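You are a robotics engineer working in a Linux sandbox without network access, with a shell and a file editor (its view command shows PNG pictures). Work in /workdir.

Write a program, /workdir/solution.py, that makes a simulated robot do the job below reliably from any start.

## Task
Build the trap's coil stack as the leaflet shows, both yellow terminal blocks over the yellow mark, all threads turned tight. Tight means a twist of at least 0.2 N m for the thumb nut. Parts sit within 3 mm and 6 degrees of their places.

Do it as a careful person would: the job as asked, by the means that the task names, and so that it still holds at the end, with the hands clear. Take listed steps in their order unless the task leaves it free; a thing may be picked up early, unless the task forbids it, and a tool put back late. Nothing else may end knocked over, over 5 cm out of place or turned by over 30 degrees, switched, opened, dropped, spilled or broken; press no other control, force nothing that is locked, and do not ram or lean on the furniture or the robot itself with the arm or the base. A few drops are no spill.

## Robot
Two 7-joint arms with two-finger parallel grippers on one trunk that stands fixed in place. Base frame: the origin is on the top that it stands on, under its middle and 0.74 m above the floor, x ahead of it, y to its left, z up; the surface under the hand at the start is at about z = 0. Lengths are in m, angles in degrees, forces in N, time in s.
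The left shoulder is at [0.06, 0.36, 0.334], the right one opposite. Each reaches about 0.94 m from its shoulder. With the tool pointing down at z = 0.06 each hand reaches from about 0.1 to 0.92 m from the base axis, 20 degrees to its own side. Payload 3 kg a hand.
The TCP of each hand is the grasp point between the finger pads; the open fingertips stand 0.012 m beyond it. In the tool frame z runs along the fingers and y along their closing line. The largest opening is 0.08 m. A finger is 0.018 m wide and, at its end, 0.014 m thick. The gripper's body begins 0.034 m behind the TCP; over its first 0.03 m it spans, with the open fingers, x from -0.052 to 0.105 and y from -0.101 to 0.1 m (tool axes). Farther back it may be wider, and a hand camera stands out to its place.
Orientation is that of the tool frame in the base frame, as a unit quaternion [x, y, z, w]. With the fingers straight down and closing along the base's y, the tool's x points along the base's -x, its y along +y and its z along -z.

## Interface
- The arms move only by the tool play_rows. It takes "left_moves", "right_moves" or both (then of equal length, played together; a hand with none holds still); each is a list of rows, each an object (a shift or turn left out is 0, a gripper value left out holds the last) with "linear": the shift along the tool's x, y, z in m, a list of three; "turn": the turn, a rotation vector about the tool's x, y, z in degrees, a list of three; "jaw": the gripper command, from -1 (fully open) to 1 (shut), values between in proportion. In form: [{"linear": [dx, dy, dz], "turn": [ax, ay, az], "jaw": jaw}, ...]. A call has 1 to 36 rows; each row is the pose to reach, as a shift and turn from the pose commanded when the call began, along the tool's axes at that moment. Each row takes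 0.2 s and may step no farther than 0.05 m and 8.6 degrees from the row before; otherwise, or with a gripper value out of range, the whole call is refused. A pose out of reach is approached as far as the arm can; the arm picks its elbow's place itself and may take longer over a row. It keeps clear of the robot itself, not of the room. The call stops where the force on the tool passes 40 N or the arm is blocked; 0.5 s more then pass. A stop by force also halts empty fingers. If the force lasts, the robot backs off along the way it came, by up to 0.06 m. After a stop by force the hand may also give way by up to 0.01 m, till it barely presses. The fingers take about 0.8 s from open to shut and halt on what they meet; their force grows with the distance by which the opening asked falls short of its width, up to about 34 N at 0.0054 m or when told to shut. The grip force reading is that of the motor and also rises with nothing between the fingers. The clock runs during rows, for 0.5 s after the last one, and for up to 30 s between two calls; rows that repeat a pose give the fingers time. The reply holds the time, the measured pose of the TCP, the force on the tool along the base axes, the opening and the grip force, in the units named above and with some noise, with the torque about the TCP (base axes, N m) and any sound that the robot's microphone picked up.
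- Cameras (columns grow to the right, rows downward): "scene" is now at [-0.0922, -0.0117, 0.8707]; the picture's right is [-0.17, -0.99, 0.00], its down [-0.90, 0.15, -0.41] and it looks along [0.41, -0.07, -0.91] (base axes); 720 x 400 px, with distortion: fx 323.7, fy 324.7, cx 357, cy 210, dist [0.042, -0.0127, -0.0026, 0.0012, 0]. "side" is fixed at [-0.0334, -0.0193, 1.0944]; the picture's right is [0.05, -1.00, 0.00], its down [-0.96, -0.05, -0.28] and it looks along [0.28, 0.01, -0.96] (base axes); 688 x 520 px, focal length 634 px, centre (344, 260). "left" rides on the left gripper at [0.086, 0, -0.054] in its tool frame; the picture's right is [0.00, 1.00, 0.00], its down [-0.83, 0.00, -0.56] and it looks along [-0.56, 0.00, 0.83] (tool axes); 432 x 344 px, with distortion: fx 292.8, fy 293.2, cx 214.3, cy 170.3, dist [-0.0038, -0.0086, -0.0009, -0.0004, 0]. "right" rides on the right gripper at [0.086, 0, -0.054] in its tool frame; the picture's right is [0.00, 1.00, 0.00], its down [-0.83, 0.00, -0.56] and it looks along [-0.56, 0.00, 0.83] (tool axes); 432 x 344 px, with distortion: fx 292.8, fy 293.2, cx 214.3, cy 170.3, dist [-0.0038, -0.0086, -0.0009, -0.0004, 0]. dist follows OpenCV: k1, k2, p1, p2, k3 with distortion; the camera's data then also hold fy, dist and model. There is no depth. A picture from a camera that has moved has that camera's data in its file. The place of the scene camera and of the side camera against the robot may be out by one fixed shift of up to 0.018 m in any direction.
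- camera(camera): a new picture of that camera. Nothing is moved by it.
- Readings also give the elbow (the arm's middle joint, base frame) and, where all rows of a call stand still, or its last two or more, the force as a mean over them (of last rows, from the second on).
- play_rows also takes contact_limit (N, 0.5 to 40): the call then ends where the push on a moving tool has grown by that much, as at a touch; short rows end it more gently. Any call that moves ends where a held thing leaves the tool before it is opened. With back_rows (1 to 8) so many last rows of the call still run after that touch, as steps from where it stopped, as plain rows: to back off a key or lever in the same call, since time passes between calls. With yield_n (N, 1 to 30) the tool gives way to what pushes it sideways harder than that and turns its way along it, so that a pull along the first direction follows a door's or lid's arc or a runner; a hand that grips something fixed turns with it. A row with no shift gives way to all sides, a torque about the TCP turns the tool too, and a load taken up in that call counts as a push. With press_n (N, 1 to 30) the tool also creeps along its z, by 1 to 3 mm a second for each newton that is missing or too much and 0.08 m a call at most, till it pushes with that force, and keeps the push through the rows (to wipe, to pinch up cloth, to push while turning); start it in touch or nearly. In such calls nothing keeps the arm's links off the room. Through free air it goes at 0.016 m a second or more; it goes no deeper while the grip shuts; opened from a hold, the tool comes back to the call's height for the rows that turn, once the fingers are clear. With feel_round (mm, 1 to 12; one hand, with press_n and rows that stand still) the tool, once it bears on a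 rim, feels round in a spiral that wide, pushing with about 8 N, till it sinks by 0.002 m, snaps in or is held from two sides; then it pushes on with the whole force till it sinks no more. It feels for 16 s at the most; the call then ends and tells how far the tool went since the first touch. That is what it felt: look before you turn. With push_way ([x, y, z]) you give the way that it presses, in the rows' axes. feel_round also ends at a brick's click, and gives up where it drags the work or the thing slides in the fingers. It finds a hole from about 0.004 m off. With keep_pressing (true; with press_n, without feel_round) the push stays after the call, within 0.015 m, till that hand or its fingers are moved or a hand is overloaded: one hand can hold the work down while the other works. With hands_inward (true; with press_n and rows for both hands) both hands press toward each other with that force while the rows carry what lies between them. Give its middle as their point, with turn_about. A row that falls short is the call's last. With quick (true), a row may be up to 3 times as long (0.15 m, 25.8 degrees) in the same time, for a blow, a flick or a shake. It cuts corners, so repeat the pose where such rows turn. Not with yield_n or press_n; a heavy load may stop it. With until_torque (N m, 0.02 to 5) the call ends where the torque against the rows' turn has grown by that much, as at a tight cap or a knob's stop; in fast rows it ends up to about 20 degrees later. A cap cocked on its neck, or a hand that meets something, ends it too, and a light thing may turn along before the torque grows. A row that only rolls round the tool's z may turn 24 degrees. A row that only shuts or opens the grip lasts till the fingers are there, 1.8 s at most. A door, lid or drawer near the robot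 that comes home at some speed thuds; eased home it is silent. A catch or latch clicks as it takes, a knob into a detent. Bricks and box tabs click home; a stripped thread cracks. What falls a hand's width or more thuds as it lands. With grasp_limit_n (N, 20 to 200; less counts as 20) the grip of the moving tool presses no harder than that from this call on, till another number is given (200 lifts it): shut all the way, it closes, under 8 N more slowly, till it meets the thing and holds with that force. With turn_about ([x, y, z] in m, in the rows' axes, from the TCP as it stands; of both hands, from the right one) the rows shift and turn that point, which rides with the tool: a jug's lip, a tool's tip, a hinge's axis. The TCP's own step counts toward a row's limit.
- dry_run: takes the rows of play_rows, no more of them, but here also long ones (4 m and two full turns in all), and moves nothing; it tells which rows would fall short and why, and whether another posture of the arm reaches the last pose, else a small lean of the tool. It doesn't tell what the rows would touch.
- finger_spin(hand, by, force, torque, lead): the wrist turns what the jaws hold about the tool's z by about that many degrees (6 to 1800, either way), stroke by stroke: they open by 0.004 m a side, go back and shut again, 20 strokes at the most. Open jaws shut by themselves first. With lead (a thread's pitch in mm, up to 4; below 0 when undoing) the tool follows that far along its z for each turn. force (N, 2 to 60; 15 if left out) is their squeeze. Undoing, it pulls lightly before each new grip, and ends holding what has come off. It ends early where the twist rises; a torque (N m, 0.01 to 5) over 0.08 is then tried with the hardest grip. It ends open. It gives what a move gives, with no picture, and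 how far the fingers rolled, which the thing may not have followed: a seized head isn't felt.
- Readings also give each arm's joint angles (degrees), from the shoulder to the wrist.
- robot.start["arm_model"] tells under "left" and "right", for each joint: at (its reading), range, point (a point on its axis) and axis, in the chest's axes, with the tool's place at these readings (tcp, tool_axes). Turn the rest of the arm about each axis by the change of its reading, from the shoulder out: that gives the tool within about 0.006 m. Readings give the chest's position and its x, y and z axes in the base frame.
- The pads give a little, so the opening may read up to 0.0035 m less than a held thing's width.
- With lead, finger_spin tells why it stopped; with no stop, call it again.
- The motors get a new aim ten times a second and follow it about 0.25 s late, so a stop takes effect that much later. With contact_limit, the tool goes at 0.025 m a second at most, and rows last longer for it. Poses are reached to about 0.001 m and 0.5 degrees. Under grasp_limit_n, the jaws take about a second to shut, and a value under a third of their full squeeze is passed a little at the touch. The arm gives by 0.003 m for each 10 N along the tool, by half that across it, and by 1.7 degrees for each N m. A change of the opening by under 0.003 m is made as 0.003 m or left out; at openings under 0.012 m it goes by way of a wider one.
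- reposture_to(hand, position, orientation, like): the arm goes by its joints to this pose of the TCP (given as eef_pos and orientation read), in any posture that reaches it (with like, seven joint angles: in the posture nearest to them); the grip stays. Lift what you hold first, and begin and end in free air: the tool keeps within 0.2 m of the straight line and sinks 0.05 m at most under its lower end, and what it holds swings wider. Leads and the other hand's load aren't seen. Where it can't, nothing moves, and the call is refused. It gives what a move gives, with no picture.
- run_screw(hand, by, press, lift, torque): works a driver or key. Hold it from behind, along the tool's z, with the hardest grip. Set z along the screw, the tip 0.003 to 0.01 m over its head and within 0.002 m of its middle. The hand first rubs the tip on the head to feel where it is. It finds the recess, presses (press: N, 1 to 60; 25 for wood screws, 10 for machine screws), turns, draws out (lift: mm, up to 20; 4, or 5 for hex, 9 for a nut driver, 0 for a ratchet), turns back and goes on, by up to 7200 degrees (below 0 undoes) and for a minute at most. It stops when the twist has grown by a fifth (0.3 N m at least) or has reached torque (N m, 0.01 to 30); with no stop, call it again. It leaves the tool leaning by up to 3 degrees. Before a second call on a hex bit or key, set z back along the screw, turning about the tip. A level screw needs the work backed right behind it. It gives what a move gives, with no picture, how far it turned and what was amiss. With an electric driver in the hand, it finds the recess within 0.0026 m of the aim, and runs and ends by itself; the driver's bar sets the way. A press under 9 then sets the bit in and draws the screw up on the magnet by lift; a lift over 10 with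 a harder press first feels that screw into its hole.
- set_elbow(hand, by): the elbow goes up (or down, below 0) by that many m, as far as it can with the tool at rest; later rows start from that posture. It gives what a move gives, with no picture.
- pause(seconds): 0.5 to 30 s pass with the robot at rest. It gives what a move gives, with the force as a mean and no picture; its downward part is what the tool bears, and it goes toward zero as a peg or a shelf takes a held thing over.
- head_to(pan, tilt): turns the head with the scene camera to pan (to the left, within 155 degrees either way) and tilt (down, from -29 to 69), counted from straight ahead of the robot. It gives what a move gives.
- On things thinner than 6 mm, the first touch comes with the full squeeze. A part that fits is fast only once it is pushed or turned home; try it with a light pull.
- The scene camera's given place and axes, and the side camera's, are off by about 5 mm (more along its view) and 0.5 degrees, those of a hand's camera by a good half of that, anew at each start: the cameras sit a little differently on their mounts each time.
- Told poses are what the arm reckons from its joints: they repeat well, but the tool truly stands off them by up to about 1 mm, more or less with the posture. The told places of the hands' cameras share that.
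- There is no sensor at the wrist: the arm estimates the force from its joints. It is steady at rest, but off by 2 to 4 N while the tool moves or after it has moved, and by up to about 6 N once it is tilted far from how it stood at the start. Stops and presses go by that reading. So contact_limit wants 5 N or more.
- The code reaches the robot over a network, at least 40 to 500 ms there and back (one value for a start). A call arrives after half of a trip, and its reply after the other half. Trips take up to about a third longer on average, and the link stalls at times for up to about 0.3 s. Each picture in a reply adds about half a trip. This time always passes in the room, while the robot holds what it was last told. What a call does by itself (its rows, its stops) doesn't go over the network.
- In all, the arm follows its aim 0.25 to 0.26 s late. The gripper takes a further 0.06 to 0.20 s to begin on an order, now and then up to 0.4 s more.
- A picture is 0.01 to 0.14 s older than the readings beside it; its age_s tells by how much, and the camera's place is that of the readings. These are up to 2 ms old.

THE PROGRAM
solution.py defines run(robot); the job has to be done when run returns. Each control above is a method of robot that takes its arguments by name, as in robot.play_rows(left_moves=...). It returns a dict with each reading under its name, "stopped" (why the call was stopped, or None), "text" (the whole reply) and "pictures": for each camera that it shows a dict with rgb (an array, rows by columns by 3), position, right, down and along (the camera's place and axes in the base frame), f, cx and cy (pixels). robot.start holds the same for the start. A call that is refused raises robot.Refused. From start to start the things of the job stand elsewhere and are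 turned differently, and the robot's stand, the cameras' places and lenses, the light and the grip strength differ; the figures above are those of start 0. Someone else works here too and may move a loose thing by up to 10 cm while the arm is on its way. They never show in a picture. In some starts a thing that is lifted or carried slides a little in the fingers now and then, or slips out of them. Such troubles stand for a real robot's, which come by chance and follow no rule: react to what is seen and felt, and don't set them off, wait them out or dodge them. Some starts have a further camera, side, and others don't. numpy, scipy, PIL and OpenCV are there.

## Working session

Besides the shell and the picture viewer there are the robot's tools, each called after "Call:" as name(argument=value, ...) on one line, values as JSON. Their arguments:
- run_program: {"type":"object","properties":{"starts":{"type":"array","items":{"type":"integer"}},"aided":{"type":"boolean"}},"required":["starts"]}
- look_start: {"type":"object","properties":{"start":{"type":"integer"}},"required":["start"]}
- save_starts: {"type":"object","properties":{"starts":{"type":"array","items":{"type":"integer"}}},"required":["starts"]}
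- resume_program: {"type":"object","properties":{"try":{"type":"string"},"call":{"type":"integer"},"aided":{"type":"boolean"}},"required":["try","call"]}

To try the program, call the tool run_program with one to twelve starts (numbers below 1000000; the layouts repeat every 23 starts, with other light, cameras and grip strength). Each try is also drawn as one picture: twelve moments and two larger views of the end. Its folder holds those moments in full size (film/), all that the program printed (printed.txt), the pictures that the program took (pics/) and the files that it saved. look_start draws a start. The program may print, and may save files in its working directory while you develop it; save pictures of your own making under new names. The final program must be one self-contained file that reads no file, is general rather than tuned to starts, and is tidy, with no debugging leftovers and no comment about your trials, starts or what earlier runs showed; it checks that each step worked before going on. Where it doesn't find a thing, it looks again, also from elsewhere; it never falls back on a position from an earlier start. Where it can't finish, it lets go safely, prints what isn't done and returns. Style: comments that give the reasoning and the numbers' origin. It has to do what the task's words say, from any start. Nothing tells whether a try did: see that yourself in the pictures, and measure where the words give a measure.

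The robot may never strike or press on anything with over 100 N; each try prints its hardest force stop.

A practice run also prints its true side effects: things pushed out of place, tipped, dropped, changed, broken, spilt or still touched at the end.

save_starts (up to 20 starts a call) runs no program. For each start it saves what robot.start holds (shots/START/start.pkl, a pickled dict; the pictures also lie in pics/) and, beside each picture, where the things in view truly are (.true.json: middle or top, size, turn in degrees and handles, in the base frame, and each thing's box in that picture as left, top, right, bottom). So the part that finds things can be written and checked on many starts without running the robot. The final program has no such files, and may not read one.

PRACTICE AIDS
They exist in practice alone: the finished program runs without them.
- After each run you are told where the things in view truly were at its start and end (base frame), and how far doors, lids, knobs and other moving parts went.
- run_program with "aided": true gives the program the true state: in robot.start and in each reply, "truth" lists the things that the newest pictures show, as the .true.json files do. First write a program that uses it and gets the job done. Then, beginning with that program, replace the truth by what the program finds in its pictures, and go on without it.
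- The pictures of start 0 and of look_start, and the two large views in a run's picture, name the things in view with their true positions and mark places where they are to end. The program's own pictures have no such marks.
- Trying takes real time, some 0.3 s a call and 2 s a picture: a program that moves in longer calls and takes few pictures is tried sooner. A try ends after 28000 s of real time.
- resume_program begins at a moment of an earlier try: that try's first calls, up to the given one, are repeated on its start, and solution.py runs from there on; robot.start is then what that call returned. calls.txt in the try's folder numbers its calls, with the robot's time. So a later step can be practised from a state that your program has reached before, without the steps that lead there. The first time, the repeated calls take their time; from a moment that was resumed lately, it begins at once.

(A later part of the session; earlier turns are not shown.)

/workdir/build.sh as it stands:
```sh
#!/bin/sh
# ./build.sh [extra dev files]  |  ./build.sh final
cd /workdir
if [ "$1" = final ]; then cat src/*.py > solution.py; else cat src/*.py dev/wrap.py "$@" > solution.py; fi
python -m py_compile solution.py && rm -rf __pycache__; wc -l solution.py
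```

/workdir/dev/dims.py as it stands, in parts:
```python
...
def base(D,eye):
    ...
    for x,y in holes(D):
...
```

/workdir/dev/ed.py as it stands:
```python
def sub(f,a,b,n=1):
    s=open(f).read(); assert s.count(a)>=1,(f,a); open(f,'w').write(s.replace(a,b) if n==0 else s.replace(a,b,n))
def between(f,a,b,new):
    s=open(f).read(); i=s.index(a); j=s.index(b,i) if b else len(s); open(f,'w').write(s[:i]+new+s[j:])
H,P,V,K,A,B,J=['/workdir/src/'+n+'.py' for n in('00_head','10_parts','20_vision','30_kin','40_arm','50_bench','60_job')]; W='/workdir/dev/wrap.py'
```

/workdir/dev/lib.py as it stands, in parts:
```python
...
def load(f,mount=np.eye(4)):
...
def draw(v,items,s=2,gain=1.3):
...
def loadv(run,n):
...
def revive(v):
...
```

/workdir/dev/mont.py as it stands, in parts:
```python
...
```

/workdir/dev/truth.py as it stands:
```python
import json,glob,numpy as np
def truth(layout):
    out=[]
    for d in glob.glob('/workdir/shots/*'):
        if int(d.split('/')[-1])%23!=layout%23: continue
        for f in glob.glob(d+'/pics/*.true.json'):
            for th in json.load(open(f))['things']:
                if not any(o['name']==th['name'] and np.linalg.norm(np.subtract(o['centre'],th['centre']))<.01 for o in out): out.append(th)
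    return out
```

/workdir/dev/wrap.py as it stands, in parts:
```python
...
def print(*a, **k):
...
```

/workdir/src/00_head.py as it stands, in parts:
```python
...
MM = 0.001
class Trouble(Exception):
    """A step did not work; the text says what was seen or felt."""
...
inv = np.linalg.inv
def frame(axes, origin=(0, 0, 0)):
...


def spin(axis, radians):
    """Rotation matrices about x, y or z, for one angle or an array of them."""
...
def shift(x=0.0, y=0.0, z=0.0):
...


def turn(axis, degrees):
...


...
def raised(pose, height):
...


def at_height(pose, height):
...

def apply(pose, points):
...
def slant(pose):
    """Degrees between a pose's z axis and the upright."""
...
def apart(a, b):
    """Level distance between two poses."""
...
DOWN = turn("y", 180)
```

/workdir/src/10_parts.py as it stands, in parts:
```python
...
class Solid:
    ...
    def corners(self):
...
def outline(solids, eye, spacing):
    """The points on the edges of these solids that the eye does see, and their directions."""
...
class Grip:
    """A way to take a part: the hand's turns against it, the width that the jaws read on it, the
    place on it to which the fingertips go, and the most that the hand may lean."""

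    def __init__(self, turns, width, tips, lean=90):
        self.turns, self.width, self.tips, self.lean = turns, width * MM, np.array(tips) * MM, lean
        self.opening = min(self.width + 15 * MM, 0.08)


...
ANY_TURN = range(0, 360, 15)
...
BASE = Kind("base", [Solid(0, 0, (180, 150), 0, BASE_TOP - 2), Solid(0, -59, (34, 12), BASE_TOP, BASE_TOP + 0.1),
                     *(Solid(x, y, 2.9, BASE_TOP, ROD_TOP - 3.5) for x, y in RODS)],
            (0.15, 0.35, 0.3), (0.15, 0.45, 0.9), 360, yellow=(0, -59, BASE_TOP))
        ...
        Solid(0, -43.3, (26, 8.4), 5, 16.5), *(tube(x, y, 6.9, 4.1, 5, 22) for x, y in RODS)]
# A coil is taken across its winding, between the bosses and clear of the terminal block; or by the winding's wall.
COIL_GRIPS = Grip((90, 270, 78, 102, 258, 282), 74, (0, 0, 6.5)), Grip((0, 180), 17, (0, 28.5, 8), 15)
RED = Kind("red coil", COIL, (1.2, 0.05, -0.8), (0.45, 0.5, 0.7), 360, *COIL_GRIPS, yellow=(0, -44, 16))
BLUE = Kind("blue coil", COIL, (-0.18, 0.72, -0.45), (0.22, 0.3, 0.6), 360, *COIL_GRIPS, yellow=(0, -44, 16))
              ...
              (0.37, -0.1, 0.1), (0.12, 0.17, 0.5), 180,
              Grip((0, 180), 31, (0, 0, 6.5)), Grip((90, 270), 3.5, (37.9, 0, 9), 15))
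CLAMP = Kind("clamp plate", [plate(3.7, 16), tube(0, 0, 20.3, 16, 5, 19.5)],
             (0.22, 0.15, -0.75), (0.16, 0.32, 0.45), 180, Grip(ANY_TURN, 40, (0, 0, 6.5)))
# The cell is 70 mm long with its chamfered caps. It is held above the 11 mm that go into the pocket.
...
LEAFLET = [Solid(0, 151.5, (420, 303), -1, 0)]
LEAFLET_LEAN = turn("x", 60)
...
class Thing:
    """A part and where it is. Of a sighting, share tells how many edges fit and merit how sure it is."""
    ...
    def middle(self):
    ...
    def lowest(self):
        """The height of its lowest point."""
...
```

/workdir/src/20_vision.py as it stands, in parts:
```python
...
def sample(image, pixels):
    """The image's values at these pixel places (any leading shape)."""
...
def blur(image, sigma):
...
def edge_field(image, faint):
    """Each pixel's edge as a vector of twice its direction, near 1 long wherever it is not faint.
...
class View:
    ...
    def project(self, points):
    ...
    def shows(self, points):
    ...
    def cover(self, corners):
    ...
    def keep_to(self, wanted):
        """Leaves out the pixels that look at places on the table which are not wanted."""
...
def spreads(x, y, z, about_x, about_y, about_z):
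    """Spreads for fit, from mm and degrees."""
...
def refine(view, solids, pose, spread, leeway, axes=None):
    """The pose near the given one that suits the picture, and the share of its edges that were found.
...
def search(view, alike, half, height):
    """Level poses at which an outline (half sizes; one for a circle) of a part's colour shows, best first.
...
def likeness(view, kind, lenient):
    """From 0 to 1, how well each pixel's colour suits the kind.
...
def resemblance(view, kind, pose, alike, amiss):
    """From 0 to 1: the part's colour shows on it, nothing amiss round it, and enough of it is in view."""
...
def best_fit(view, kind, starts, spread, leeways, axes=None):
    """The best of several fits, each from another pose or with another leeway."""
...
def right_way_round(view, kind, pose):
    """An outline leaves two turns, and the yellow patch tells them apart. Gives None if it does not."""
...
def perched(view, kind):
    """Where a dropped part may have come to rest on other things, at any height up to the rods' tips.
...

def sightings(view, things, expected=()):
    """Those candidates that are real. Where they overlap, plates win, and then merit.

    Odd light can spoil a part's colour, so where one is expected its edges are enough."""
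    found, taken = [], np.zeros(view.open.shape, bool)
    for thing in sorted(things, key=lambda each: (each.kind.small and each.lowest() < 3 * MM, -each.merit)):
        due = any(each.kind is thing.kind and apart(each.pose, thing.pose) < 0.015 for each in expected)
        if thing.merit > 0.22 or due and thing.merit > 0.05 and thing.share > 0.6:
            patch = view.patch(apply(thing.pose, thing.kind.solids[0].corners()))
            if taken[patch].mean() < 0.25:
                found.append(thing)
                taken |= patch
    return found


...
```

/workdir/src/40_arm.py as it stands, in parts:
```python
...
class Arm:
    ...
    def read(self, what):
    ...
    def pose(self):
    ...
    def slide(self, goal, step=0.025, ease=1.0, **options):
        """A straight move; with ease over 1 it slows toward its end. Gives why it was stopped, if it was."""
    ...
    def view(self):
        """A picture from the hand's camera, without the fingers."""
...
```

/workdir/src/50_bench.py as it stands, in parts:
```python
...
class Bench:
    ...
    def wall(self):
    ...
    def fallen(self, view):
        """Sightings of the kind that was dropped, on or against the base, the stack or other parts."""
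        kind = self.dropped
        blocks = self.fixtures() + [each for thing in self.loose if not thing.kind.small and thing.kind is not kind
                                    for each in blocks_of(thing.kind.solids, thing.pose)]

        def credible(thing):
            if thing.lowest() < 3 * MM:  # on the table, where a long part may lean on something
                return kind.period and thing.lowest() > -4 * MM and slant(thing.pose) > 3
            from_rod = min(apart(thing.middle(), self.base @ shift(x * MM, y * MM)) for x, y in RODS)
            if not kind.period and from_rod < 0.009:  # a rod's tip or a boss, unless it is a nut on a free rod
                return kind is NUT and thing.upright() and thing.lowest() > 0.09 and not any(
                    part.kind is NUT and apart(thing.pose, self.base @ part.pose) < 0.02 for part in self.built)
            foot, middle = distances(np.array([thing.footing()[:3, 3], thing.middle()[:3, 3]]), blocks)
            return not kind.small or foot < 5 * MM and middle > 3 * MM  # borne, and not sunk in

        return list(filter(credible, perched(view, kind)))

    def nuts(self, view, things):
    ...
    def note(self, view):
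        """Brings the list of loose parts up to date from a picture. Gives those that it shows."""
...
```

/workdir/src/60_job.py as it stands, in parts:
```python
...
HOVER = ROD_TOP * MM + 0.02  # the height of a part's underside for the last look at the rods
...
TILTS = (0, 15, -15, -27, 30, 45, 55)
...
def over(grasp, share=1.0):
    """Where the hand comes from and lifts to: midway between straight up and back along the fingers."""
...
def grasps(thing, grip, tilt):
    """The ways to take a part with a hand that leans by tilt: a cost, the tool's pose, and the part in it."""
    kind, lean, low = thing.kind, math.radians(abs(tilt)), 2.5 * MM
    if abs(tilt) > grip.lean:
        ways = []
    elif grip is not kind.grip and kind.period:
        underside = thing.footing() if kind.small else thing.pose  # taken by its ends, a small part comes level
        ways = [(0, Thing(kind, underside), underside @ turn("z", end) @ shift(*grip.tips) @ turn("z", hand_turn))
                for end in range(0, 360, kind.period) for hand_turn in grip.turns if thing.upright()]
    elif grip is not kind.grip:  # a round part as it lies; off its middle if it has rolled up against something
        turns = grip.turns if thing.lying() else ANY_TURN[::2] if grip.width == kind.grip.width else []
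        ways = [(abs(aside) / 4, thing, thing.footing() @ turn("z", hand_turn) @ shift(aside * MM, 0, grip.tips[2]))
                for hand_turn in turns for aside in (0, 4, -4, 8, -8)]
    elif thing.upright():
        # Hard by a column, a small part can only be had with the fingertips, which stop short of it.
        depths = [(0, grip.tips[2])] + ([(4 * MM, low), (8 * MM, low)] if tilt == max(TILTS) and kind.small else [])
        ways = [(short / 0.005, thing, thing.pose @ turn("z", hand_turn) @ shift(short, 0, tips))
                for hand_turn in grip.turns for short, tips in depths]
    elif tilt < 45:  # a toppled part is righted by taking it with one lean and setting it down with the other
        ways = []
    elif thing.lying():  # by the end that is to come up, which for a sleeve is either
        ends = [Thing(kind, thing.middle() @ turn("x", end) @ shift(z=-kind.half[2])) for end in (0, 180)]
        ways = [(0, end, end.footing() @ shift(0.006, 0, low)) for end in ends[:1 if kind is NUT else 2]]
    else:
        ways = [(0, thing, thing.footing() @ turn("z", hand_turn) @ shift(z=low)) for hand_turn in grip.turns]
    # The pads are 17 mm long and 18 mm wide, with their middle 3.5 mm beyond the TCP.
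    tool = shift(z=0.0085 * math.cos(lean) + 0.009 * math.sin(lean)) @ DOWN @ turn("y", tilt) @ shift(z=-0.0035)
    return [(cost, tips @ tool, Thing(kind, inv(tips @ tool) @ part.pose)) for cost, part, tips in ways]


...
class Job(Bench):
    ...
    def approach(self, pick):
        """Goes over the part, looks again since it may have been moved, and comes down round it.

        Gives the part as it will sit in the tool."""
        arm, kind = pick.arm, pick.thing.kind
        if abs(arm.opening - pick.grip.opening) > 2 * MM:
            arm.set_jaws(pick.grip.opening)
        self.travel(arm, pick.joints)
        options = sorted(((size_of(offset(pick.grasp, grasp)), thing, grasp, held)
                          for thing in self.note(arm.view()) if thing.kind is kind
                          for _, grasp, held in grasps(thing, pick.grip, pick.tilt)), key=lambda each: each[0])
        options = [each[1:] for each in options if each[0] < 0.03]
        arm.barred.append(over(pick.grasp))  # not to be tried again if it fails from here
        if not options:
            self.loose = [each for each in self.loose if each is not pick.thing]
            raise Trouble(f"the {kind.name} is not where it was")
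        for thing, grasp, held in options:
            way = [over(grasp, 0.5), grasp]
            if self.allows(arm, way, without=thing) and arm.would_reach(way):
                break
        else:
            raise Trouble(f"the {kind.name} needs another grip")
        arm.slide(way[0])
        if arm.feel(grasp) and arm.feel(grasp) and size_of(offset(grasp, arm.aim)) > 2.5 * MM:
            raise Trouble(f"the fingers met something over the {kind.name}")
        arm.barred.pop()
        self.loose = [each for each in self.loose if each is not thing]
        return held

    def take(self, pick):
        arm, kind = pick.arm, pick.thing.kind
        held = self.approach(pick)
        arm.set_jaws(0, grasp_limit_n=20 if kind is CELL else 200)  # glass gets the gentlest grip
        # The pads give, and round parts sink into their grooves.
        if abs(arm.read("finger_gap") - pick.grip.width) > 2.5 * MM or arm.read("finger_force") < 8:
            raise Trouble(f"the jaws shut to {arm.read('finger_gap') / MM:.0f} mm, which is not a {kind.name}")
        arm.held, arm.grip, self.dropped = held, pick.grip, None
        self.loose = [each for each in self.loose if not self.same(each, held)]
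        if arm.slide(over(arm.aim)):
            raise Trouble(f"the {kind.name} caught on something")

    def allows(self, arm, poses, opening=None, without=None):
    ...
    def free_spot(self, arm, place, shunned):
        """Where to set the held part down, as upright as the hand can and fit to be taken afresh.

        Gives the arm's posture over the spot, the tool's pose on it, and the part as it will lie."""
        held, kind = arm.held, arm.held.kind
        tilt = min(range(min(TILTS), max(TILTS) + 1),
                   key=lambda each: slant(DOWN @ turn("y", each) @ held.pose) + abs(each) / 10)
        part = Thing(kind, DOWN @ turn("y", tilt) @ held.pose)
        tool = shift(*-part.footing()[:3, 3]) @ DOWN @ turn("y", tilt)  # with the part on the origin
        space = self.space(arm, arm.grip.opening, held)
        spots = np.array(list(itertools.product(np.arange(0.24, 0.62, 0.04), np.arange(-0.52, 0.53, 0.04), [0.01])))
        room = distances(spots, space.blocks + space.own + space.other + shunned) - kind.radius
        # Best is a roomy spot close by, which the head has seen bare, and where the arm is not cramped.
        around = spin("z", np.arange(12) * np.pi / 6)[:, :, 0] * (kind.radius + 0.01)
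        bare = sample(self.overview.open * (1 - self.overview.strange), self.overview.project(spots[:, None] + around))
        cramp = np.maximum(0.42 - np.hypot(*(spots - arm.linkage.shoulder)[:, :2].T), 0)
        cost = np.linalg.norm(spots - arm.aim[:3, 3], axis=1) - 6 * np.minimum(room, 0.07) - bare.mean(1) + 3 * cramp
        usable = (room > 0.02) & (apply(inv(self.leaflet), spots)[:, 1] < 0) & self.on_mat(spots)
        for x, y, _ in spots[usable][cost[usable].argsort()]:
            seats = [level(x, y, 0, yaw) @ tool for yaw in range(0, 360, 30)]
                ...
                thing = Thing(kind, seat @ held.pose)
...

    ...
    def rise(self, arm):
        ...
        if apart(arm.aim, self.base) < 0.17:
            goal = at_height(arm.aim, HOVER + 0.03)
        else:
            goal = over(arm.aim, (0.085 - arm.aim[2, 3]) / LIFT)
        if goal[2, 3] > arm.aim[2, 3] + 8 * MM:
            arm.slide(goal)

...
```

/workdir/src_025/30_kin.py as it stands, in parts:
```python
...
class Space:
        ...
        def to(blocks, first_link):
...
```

View /tmp/a.png

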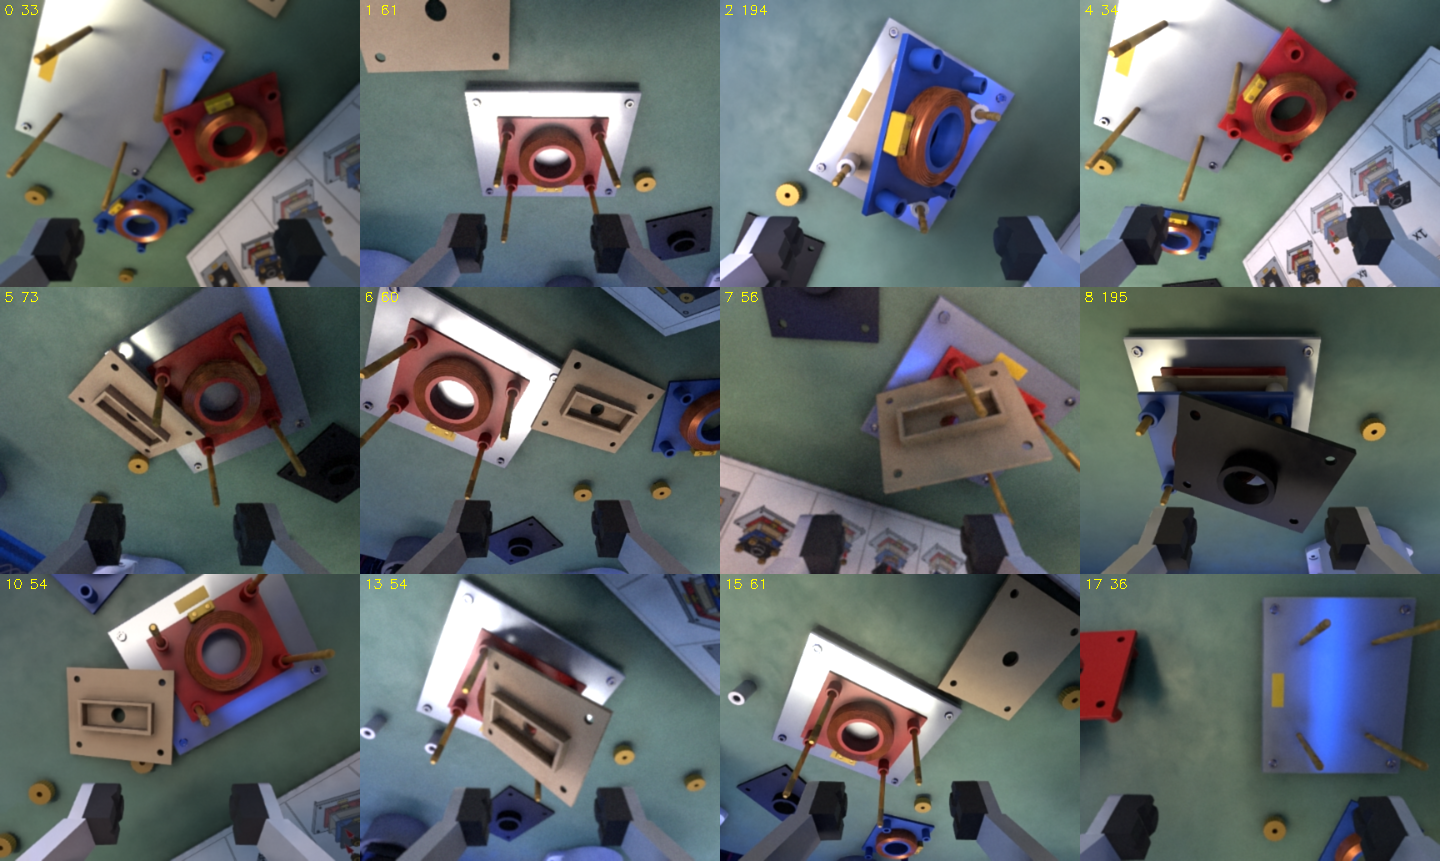

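```bash
cd /workdir/dev; cat > t_prop.py <<'EOF'
exec(open('lib.py').read())
TRUE={'028_start2':(.361,.164,.085),'028_start7':(.342,-.193,.066),'028_start8':(.35,-.176,.113),'028_start13':(.362,-.059,.081),'027_start464':(.349,-.024,.077),
 '028_start0':(.478,-.028,.019),'028_start4':(.449,-.016,.021),'028_start5':(.264,-.026,.027),'028_start6':(.405,-.09,.016),'028_start10':(.353,.026,.02)}
def views(r):
    ns=sorted(int(os.path.basename(f)[1:-4]) for f in glob.glob(f'/workdir/runs/{r}/v*.pkl'))
    return [46,48,50,52,56,59] if '464' in r else ns[-7:]
def prep(r,n):
    v=loadv(r,n); j=revive(v)
    v.cover(apply(j.leaflet @ LEAFLET_LEAN, LEAFLET[0].corners() * [1.06, 1.04, 1])); v.keep_to(j.on_mat)
    return v,j
def propped(view,kind,base):
    alike=likeness(view,kind,lenient=False); _,half,height=kind.rests[0]; out=[]
    for lean,ways in ((20,6),(40,10),(60,12)):
        for way in np.arange(ways)*360/ways:
            for z in (0.04,0.075,0.11):
                plane=raised(base,z)@turn('z',way)@turn('x',lean)
                t=copy.copy(view); t.pose=inv(plane)@view.pose
                if t.pose[2,3]<0.1: continue
                for f in search(t,alike,half,height)[:1]:
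                    out.append(refine(view,kind.solids,plane@f,spreads(10,10,15,10,10,6),9*MM))
    out=[refine(view,kind.solids,p,spreads(10,10,15,10,10,6),3*MM) for p,s in sorted(out,key=lambda e:-e[1])[:6]]
    res=[]
    for p,s in sorted(out,key=lambda e:-e[1])[:1]:
        if kind.yellow:
            p=right_way_round(view,kind,p)
            if p is None: continue
            p,s=refine(view,kind.solids,p,spreads(10,10,15,10,10,6),3*MM)
        res.append(Thing(kind,p,s,0.75*s*resemblance(view,kind,p,alike,alike/2)))
    return res
if __name__=='__main__':
  for r in list(TRUE)[:5]:
    print(r)
    for n in views(r):
        v,j=prep(r,n); t0=time.time(); res=propped(v,j.dropped,j.base)
        print('  ',n,f'{time.time()-t0:.1f}s',*[f'err {np.linalg.norm(t.middle()[:3,3]-TRUE[r])*1e3:.0f} s{slant(t.pose):.0f} share {t.share:.2f} m{t.merit:.2f}' for t in res],flush=True)
EOF
timeout 570 python t_prop.py
```

```text
028_start2
   192 10.8s err 1 s48 share 0.82 m0.33
   194 13.7s err 1 s49 share 0.77 m0.41
   198 11.5s err 1 s49 share 0.75 m0.35
   200 11.0s err 108 s36 share 0.51 m0.12
   202 12.3s err 37 s21 share 0.44 m0.12
   204 13.3s err 1 s49 share 0.82 m0.38
   206 13.9s err 15 s41 share 0.49 m0.17
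028_start7
   54 3.5s err 119 s18 share 0.51 m0.06
   56 7.5s err 2 s67 share 0.75 m0.43
   58 7.8s err 31 s59 share 0.51 m0.08
   60 9.7s err 54 s38 share 0.50 m0.09
   62 11.1s err 49 s19 share 0.50 m0.10
   64 9.1s err 57 s15 share 0.62 m0.06
   66 10.1s err 54 s17 share 0.51 m0.08
028_start8
   193 10.2s err 1 s11 share 0.91 m0.53
   195 8.0s err 59 s34 share 0.40 m0.13
   197 10.5s err 1 s11 share 0.90 m0.52
   199 9.9s err 1 s11 share 0.90 m0.53
   201 13.6s err 1 s11 share 0.93 m0.58
   203 10.8s err 1 s11 share 0.89 m0.51
   205 12.4s err 1 s11 share 0.90 m0.54
028_start13
   52 7.7s err 45 s66 share 0.49 m0.12
   54 8.4s err 4 s44 share 0.62 m0.08
   56 7.4s err 61 s50 share 0.50 m0.07
   58 7.7s err 59 s48 share 0.50 m0.07
   60 11.1s err 18 s38 share 0.49 m0.24
   62 10.6s err 1 s41 share 0.81 m0.48
   64 12.4s err 5 s39 share 0.61 m0.37
027_start464
   46 6.4s err 26 s45 share 0.50 m0.20
   48 6.7s err 2 s48 share 0.82 m0.45
   50 5.5s err 80 s37 share 0.41 m0.10
   52 7.6s err 44 s44 share 0.49 m0.26
   56 8.4s err 2 s48 share 0.86 m0.47
   59 6.7s err 22 s44 share 0.51 m0.26
```

```bash
cd /workdir; cp -r src src_026; cat > /tmp/e.py <<'EOF'
exec(open('/workdir/dev/ed.py').read())
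sub(P,'''    place on it to which the fingertips go, and the most that the hand may lean."""

    def __init__(self, turns, width, tips, lean=90):
        self.turns, self.width, self.tips, self.lean = turns, width * MM, np.array(tips) * MM, lean
        self.opening = min(self.width + 15 * MM, 0.08)
''','''    place on it to which the fingertips go, the most that the hand may lean, and the open jaws' play."""

    def __init__(self, turns, width, tips, lean=90, play=15):
        self.turns, self.width, self.tips, self.lean = turns, width * MM, np.array(tips) * MM, lean
        self.opening = min((width + play) * MM, 0.08)
''')
sub(P,'''# A coil is taken across its winding, between the bosses and clear of the terminal block; or by the winding's wall.
COIL_GRIPS = Grip((90, 270, 78, 102, 258, 282), 74, (0, 0, 6.5)), Grip((0, 180), 17, (0, 28.5, 8), 15)
''','''# A plate that has fallen and leans steeply is pinched 11 mm in from its edge, where both its faces are bare.
PINCH = Grip((0, 180), 4.5, (0, -11, 2.5), 30, play=25)
EDGES = [turn("z", side) @ shift(along * MM, out * MM)
         for sides, out, places in (((0, 180), 48, (-26.5, 26.5)), ((90, 270), 59, (-15, 0, 15)))
         for side in sides for along in places]
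# A coil is taken across its winding, between the bosses and clear of the terminal block; or by the winding's wall.
COIL_GRIPS = Grip((90, 270, 78, 102, 258, 282), 74, (0, 0, 6.5)), Grip((0, 180), 17, (0, 28.5, 8), 15), PINCH
''')
sub(P,'''Grip((90, 270), 3.5, (37.9, 0, 9), 15))''','''Grip((90, 270), 3.5, (37.9, 0, 9), 15), PINCH)''')
sub(P,'''Grip(ANY_TURN, 40, (0, 0, 6.5)))''','''Grip(ANY_TURN, 40, (0, 0, 6.5)), PINCH)''')
sub(V,'''def sightings(view, things, expected=()):''','''def propped(view, kind, base, known):
    """Where a dropped plate may be caught on the rods, as a list of one or none.

    If it is known there, that pose has only to fit again, which it does even edge-on. Otherwise its
    outline is searched for on steep planes all round. False poses get a share of 0.6 at most."""
    spread = spreads(10, 10, 15, 10, 10, 6)
    for thing in known:
        pose, share = refine(view, kind.solids, thing.pose, spread / 5, 4 * MM)
        if share > 0.55:
            return [Thing(kind, pose, share, thing.merit)]
    alike, (_, half, height), fits = likeness(view, kind, lenient=False), kind.rests[0], []
    for (lean, ways), middle in itertools.product(((20, 6), (40, 10), (60, 12), (78, 12)), (0.04, 0.075, 0.11)):
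        for way in np.arange(ways) * 360 / ways:
            plane = base @ turn("z", way) @ shift(z=0.06) @ turn("x", lean) @ shift(z=middle - 0.075)
            tipped = copy.copy(view)
            tipped.pose = inv(plane) @ view.pose
            if tipped.pose[2, 3] > 0.08:
                fits += [refine(view, kind.solids, plane @ footing, spread, 9 * MM)
                         for footing in search(tipped, alike, half, height)[:1]]
    starts = [pose @ turn("z", end) for pose, _ in sorted(fits, key=lambda each: -each[1])[:8]
              for end in range(0, 360 if kind.yellow else 180, 180)]
    pose, share = best_fit(view, kind, starts, spread, [3 * MM, 6 * MM]) if starts else (None, 0)
    pose = right_way_round(view, kind, pose) if kind.yellow and share > 0.68 else pose
    if pose is None or share < 0.68:
        return []
    return [Thing(kind, pose, share, share * resemblance(view, kind, pose, alike, alike / 2))]


def sightings(view, things, expected=()):''')
sub(B,'''        return list(filter(credible, perched(view, kind)))
''','''        things = list(perched(view, kind))
        if not kind.small and view.shows(apply(self.base, BASE.corners)).mean() > 0.3 and not any(
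                thing.share > 0.75 for thing in things):
            steep = [thing for thing in self.loose if thing.kind is kind and slant(thing.pose) > 30]
            things += propped(view, kind, self.base, steep)
        return list(filter(credible, things))
''')
sub(J,'''        ways = []
    elif grip is not kind.grip and kind.period:''','''        ways = []
    elif grip is PINCH:  # the fingers come along the plate, at an edge that is up
        edges = [thing.pose @ edge @ shift(*grip.tips) @ turn("x", -90) for edge in EDGES]
        ways = [(0, thing, edge @ turn("z", hand_turn)) for edge in edges if edge[2, 2] > 0.3
                for hand_turn in grip.turns]
    elif grip is not kind.grip and kind.period:''')
sub(J,'''            way = [over(grasp, 0.5), grasp]
            if self.allows''','''            way = [over(grasp, 0.5), grasp, self.lifted(grasp, held)]
            if self.allows''')
sub(J,'''        if arm.slide(over(arm.aim)):
            raise Trouble(f"the {kind.name} caught on something")
''','''        if arm.slide(self.lifted(arm.aim, held)):
            raise Trouble(f"the {kind.name} caught on something")

    def lifted(self, grasp, held):
        """Where a part is lifted to. A plate that lies on the base or the stack comes free only straight up."""
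        part = Thing(held.kind, grasp @ held.pose)
        if part.kind.small or apart(part.middle(), self.base) > 0.12:
            return over(grasp)
        return raised(grasp, max(HOVER - part.lowest(), 0))
''')
sub(J,'''        tilt = min(range(min(TILTS), max(TILTS) + 1),
                   key=lambda each: slant(DOWN @ turn("y", each) @ held.pose) + abs(each) / 10)
        part = Thing(kind, DOWN @ turn("y", tilt) @ held.pose)
        tool = shift(*-part.footing()[:3, 3]) @ DOWN @ turn("y", tilt)  # with the part on the origin
''','''        if arm.grip is PINCH:  # as far over as the gripper's side allows; the plate then sinks onto its underside
            hands = [DOWN @ turn("x", tilt) for tilt in (47, -47)]
        else:
            hands = [DOWN @ turn("y", tilt) for tilt in range(min(TILTS), max(TILTS) + 1)]
        hand = min(hands, key=lambda each: slant(each @ held.pose) + slant(each @ DOWN) / 10)
        part = Thing(kind, hand @ held.pose)
        tool = shift(*-part.footing()[:3, 3]) @ hand  # with the part on the origin
''')
sub(J,'''            goal = at_height(arm.aim, HOVER + 0.03)
''','''            goal = at_height(arm.aim, HOVER + 0.03)
            if arm.held and not arm.held.kind.small:
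                goal = self.lifted(goal, arm.held)
''')
EOF
python /tmp/e.py; ./build.sh final; cd dev; cat > t_prop2.py <<'EOF'
exec(open('lib.py').read())
src=open('t_prop.py').read(); exec(src[src.index('TRUE='):src.index('def propped')])
out={}
for r in sys.argv[1:]:
    r=[k for k in TRUE if k.endswith('start'+r)][0]; print(r)
    for n in views(r):
        v=loadv(r,n); j=revive(v); j.loose=[t for t in j.loose if t.kind is not j.dropped]; t0=time.time(); res=[t for t in j.note(v) if t.kind is j.dropped]
        print('  ',n,f'{time.time()-t0:.1f}s',*[f'err {np.linalg.norm(t.middle()[:3,3]-TRUE[r])*1e3:.0f} s{slant(t.pose):.0f} share {t.share:.2f} m{t.merit:.2f};' for t in res],flush=True)
        for t in res:
            if np.linalg.norm(t.middle()[:3,3]-TRUE[r])<.004 and t.share>out.get(r,(0,))[0]: out[r]=(t.share,n,t.pose); pickle.dump(out[r],open(f'/tmp/prop_{r}.pkl','wb'))
EOF
(timeout 570 python t_prop2.py 2 7 8 > /tmp/o1.txt 2>&1 &  timeout 570 python t_prop2.py 13 464 5 > /tmp/o2.txt 2>&1; wait); cat /tmp/o1.txt /tmp/o2.txt
```

```text
1954 solution.py
028_start2
   192 27.1s
   194 26.9s
   198 26.0s err 1 s49 share 0.75 m0.46;
   200 23.6s
   202 25.3s
   204 25.6s err 1 s49 share 0.83 m0.51;
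   206 25.4s
028_start7
   54 9.8s
   56 17.1s err 2 s67 share 0.76 m0.59;
   58 18.4s
   60 20.4s
   62 21.0s
   64 17.2s
   66 18.2s
028_start8
   193 3.6s err 1 s11 share 0.88 m0.51;
   195 3.5s err 1 s11 share 0.81 m0.43;
   197 3.7s err 1 s11 share 0.91 m0.52;
   199 3.5s err 1 s11 share 0.90 m0.53;
   201 3.0s err 1 s11 share 0.92 m0.58;
   203 3.3s err 1 s11 share 0.92 m0.53;
   205 3.0s err 1 s11 share 0.90 m0.54;
028_start13
   52 16.2s
   54 18.6s
   56 15.6s
   58 16.3s
   60 18.4s
   62 4.8s err 1 s41 share 0.80 m0.47;
   64 19.9s
027_start464
   46 15.6s err 2 s49 share 0.93 m0.54;
   48 15.3s err 2 s48 share 0.82 m0.61;
   50 13.6s
   52 17.2s err 2 s47 share 0.69 m0.49;
   56 18.6s err 2 s48 share 0.86 m0.62;
   59 16.5s
028_start5
   71 18.1s err 1 s23 share 0.80 m0.62;
   73 17.2s err 0 s23 share 0.90 m0.72;
   75 4.7s err 1 s22 share 0.86 m0.54;
   77 4.3s err 1 s22 share 0.85 m0.55;
   79 4.2s err 1 s22 share 0.95 m0.64;
   81 4.8s err 1 s23 share 0.84 m0.51;
   83 4.4s err 2 s22 share 0.93 m0.61;
```

```bash
cd /workdir/dev; cat > t_prop3.py <<'EOF'
exec(open('lib.py').read())
src=open('t_prop.py').read(); exec(src[src.index('TRUE='):src.index('def propped')])
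ims=[]
for r in ['028_start2','028_start7','028_start13']:
    _,_,pose=pickle.load(open(f'/tmp/prop_{r}.pkl','rb'))
    for n in views(r)[1:]:
        v,j=prep(r,n); k=j.dropped; p,s=refine(v,k.solids,pose,spreads(2,2,3,2,2,1.2),4*MM); al=likeness(v,k,False)
        im=draw(v,[],1,1.2); a=cv2.cvtColor((al*255).astype(np.uint8),cv2.COLOR_GRAY2BGR)
        im=cv2.resize(np.vstack([im,a]),(240,382)); cv2.putText(im,f'{n} {s:.2f} r{resemblance(v,k,p,al,al/2):.2f}',(4,14),0,.45,(0,255,255),1); ims.append(im)
cv2.imwrite('/tmp/a.png',np.vstack([np.hstack(ims[i:i+6]) for i in range(0,len(ims),6)]))
EOF
python t_prop3.py
```

```text
(no output)
```

View /tmp/a.png

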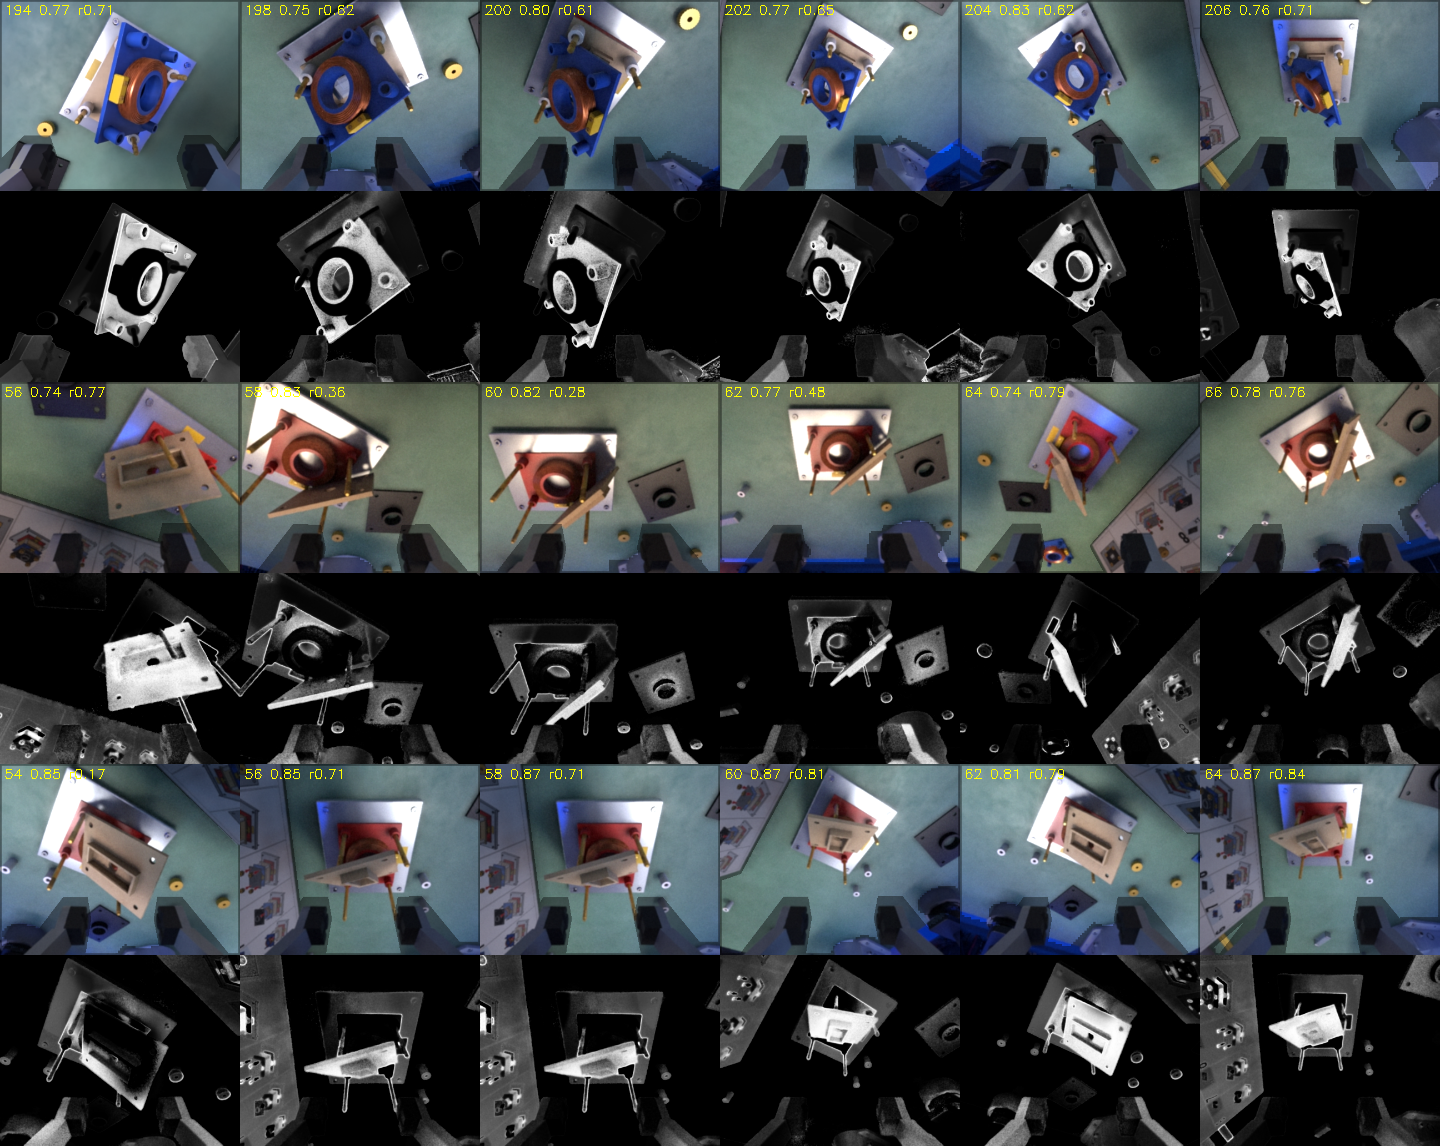

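```bash
cd /workdir/dev; cat > t_prop4.py <<'EOF'
exec(open('lib.py').read())
src=open('t_prop.py').read(); exec(src[src.index('TRUE='):src.index('def propped')])
O=dict(N=96,L=50,R=14,W=0.7,top=10,s0=1.0,s1=0.1,b0=5,b1=1.5,E=1.0)
for a in sys.argv[2:]: k,x=a.split('='); O[k]=float(x) if '.' in x else int(x)
def prop(view,kind,base):
    rng=np.random.default_rng(0); N,L=O['N'],O['L']
    alike=likeness(view,kind,lenient=False)*view.open; field=edge_field(view.logs,0.04)*view.open[...,None]
    edges,ways=outline(kind.solids,np.array([0,0,1.]),0.02)
    rim=np.array([(e@shift(x*MM,0,0.005))[:3,3] for e in EDGES for x in(-4,4)])
    points=np.vstack([edges,edges+ways*MM,rim*[.88,.88,1],rim*[1.15,1.15,1]]); n=len(edges)
    way=rng.uniform(0,2*np.pi,N)
    axes=spin('z',way)@spin('x',np.radians(rng.uniform(25,75,N)))@spin('z',rng.uniform(0,2*np.pi,N))
    places=base[:3,3]+[0,0,.07]+rng.normal(0,.025,(N,3))
    for step,soft in zip(np.geomspace(O['s0'],O['s1'],O['R']),np.geomspace(O['b0'],O['b1'],O['R'])):
        noise=rng.normal(0,step,(N,L,6))*rng.random((N,L,1))**.5; noise[:,0]=0
        A=Rotation.from_rotvec(noise[...,3:].reshape(-1,3)*.3).as_matrix().reshape(N,L,3,3)@axes[:,None]; T=places[:,None]+noise[...,:3]*.025
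        at=view.project((points@A.swapaxes(2,3)+T[:,:,None]).reshape(N*L,-1,3).astype(np.float32))
        dx,dy=np.moveaxis(at[:,n:2*n]-at[:,:n],2,0); facing=2*np.arctan2(dx,-dy)
        e=(sample(blur(field,soft),at[:,:n])*np.dstack([np.cos(facing),np.sin(facing)])).sum(2).mean(1)
        c=sample(blur(alike,soft),at[:,2*n:]).reshape(N*L,2,-1).mean(2)@[1,-O['W']]
        score=(O['E']*e*soft**.5+c).reshape(N,L); b=score.argmax(1); axes,places=A[range(N),b],T[range(N),b]
    order=score.max(1).argsort()[::-1][:O['top']]
    return best_fit(view,kind,[frame(axes[k],places[k])@turn('z',e) for k in order for e in ((0,180) if kind.yellow else (0,))],spreads(10,10,15,10,10,6),[5*MM])
tot=0
for r in sys.argv[1].split(','):
    r=[k for k in TRUE if k.endswith('start'+r)][0]; print(r,end=' ')
    for n in views(r):
        v,j=prep(r,n); t0=time.time(); p,s=prop(v,j.dropped,j.base); e=np.linalg.norm(Thing(j.dropped,p).middle()[:3,3]-TRUE[r])*1e3
        print(f'{e:.0f}/{s:.2f}',end=' ',flush=True); tot+=e<4.5 and s>.68
    print(f'{time.time()-t0:.1f}s')
print('hits',tot,sys.argv[2:])
EOF
(timeout 570 python t_prop4.py 2,7,13,464 > /tmp/o1.txt 2>&1 &  timeout 570 python t_prop4.py 2,7,13,464 E=2.0 > /tmp/o2.txt 2>&1; wait); cat /tmp/o1.txt /tmp/o2.txt
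```

```text
028_start2 1/0.82 1/0.77 1/0.75 35/0.71 2/0.77 1/0.83 85/0.70 10.2s
028_start7 23/0.68 2/0.76 28/0.79 58/0.65 16/0.79 42/0.77 30/0.78 4.1s
028_start13 16/0.84 162/0.83 32/0.91 19/0.90 54/0.92 1/0.80 1/0.88 4.6s
027_start464 96/0.80 2/0.82 91/0.81 1/0.95 2/0.86 1/0.92 4.0s
hits 12 []
028_start2 1/0.82 1/0.77 1/0.75 43/0.69 99/0.73 1/0.82 80/0.71 10.3s
028_start7 18/0.79 2/0.75 30/0.75 15/0.76 18/0.78 27/0.81 33/0.77 4.4s
028_start13 37/0.84 161/0.85 27/0.89 21/0.89 51/0.92 1/0.81 69/0.93 4.4s
027_start464 103/0.78 2/0.82 85/0.65 109/0.82 2/0.86 94/0.82 4.2s
hits 8 ['E=2.0']
```

```bash
cd /workdir/dev; python - <<'EOF'
s=open('t_prop4.py').read()
s=s.replace("score=(O['E']*e*soft**.5+c).reshape(N,L);","sight=view.pose[:3,3]-T; score=(O['E']*e*soft**.5+c).reshape(N,L)*((A[...,2]*sight).sum(2)>O['F']*np.linalg.norm(sight,axis=2))*(abs(T[...,2]-.07)<.05);")
s=s.replace("E=1.0)","E=1.0,F=.45)")
s=s.replace("print(f'{e:.0f}/{s:.2f}'","sg=v.pose[:3,3]-p[:3,3]; al=likeness(v,j.dropped,False); print(f'{e:.0f}/{s:.2f}/f{p[:3,2]@sg/np.linalg.norm(sg):.1f}/r{resemblance(v,j.dropped,p,al,al/2):.1f}'")
open('t_prop4.py','w').write(s)
EOF
(timeout 570 python t_prop4.py 2,7,13,464 > /tmp/o1.txt 2>&1 &  timeout 570 python t_prop4.py 2,7,13,464 E=0.5 > /tmp/o2.txt 2>&1; wait); cat /tmp/o1.txt /tmp/o2.txt
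```

```text
028_start2 1/0.82/f0.9/r0.5 1/0.77/f0.6/r0.7 1/0.75/f0.8/r0.6 1/0.80/f0.5/r0.6 2/0.77/f0.6/r0.7 1/0.83/f0.9/r0.6 5/0.59/f0.4/r0.5 15.6s
028_start7 53/0.39/f0.4/r0.1 2/0.76/f0.8/r0.8 36/0.47/f0.9/r0.2 45/0.46/f1.0/r0.2 45/0.46/f0.9/r0.3 38/0.47/f0.5/r0.5 33/0.41/f0.4/r0.5 4.8s
028_start13 23/0.41/f0.5/r0.4 1/0.85/f0.7/r0.2 47/0.40/f0.5/r0.5 16/0.46/f0.4/r0.4 1/0.88/f0.4/r0.8 1/0.80/f0.8/r0.8 1/0.88/f0.4/r0.8 4.2s
027_start464 2/0.94/f0.5/r0.6 2/0.82/f0.9/r0.7 5/0.52/f0.4/r0.4 7/0.57/f0.3/r0.7 2/0.86/f1.0/r0.7 1/0.92/f0.5/r0.7 5.4s
hits 15 []
028_start2 1/0.82/f0.9/r0.5 9/0.42/f0.5/r0.6 1/0.75/f0.8/r0.6 2/0.48/f0.6/r0.5 2/0.77/f0.6/r0.7 1/0.83/f0.9/r0.6 3/0.54/f0.4/r0.5 14.9s
028_start7 59/0.37/f0.4/r0.1 2/0.75/f0.8/r0.8 49/0.47/f0.6/r0.3 51/0.49/f0.6/r0.3 43/0.47/f0.9/r0.3 17/0.45/f0.4/r0.2 19/0.40/f0.4/r0.3 4.3s
028_start13 19/0.39/f0.4/r0.4 59/0.38/f0.4/r0.2 46/0.46/f0.5/r0.5 58/0.47/f0.4/r0.5 1/0.88/f0.4/r0.8 1/0.81/f0.8/r0.8 1/0.88/f0.4/r0.8 5.4s
027_start464 1/0.73/f0.5/r0.6 2/0.82/f0.9/r0.7 10/0.47/f0.4/r0.4 6/0.61/f0.3/r0.7 2/0.86/f1.0/r0.7 1/0.92/f0.5/r0.7 5.8s
hits 12 ['E=0.5']
```

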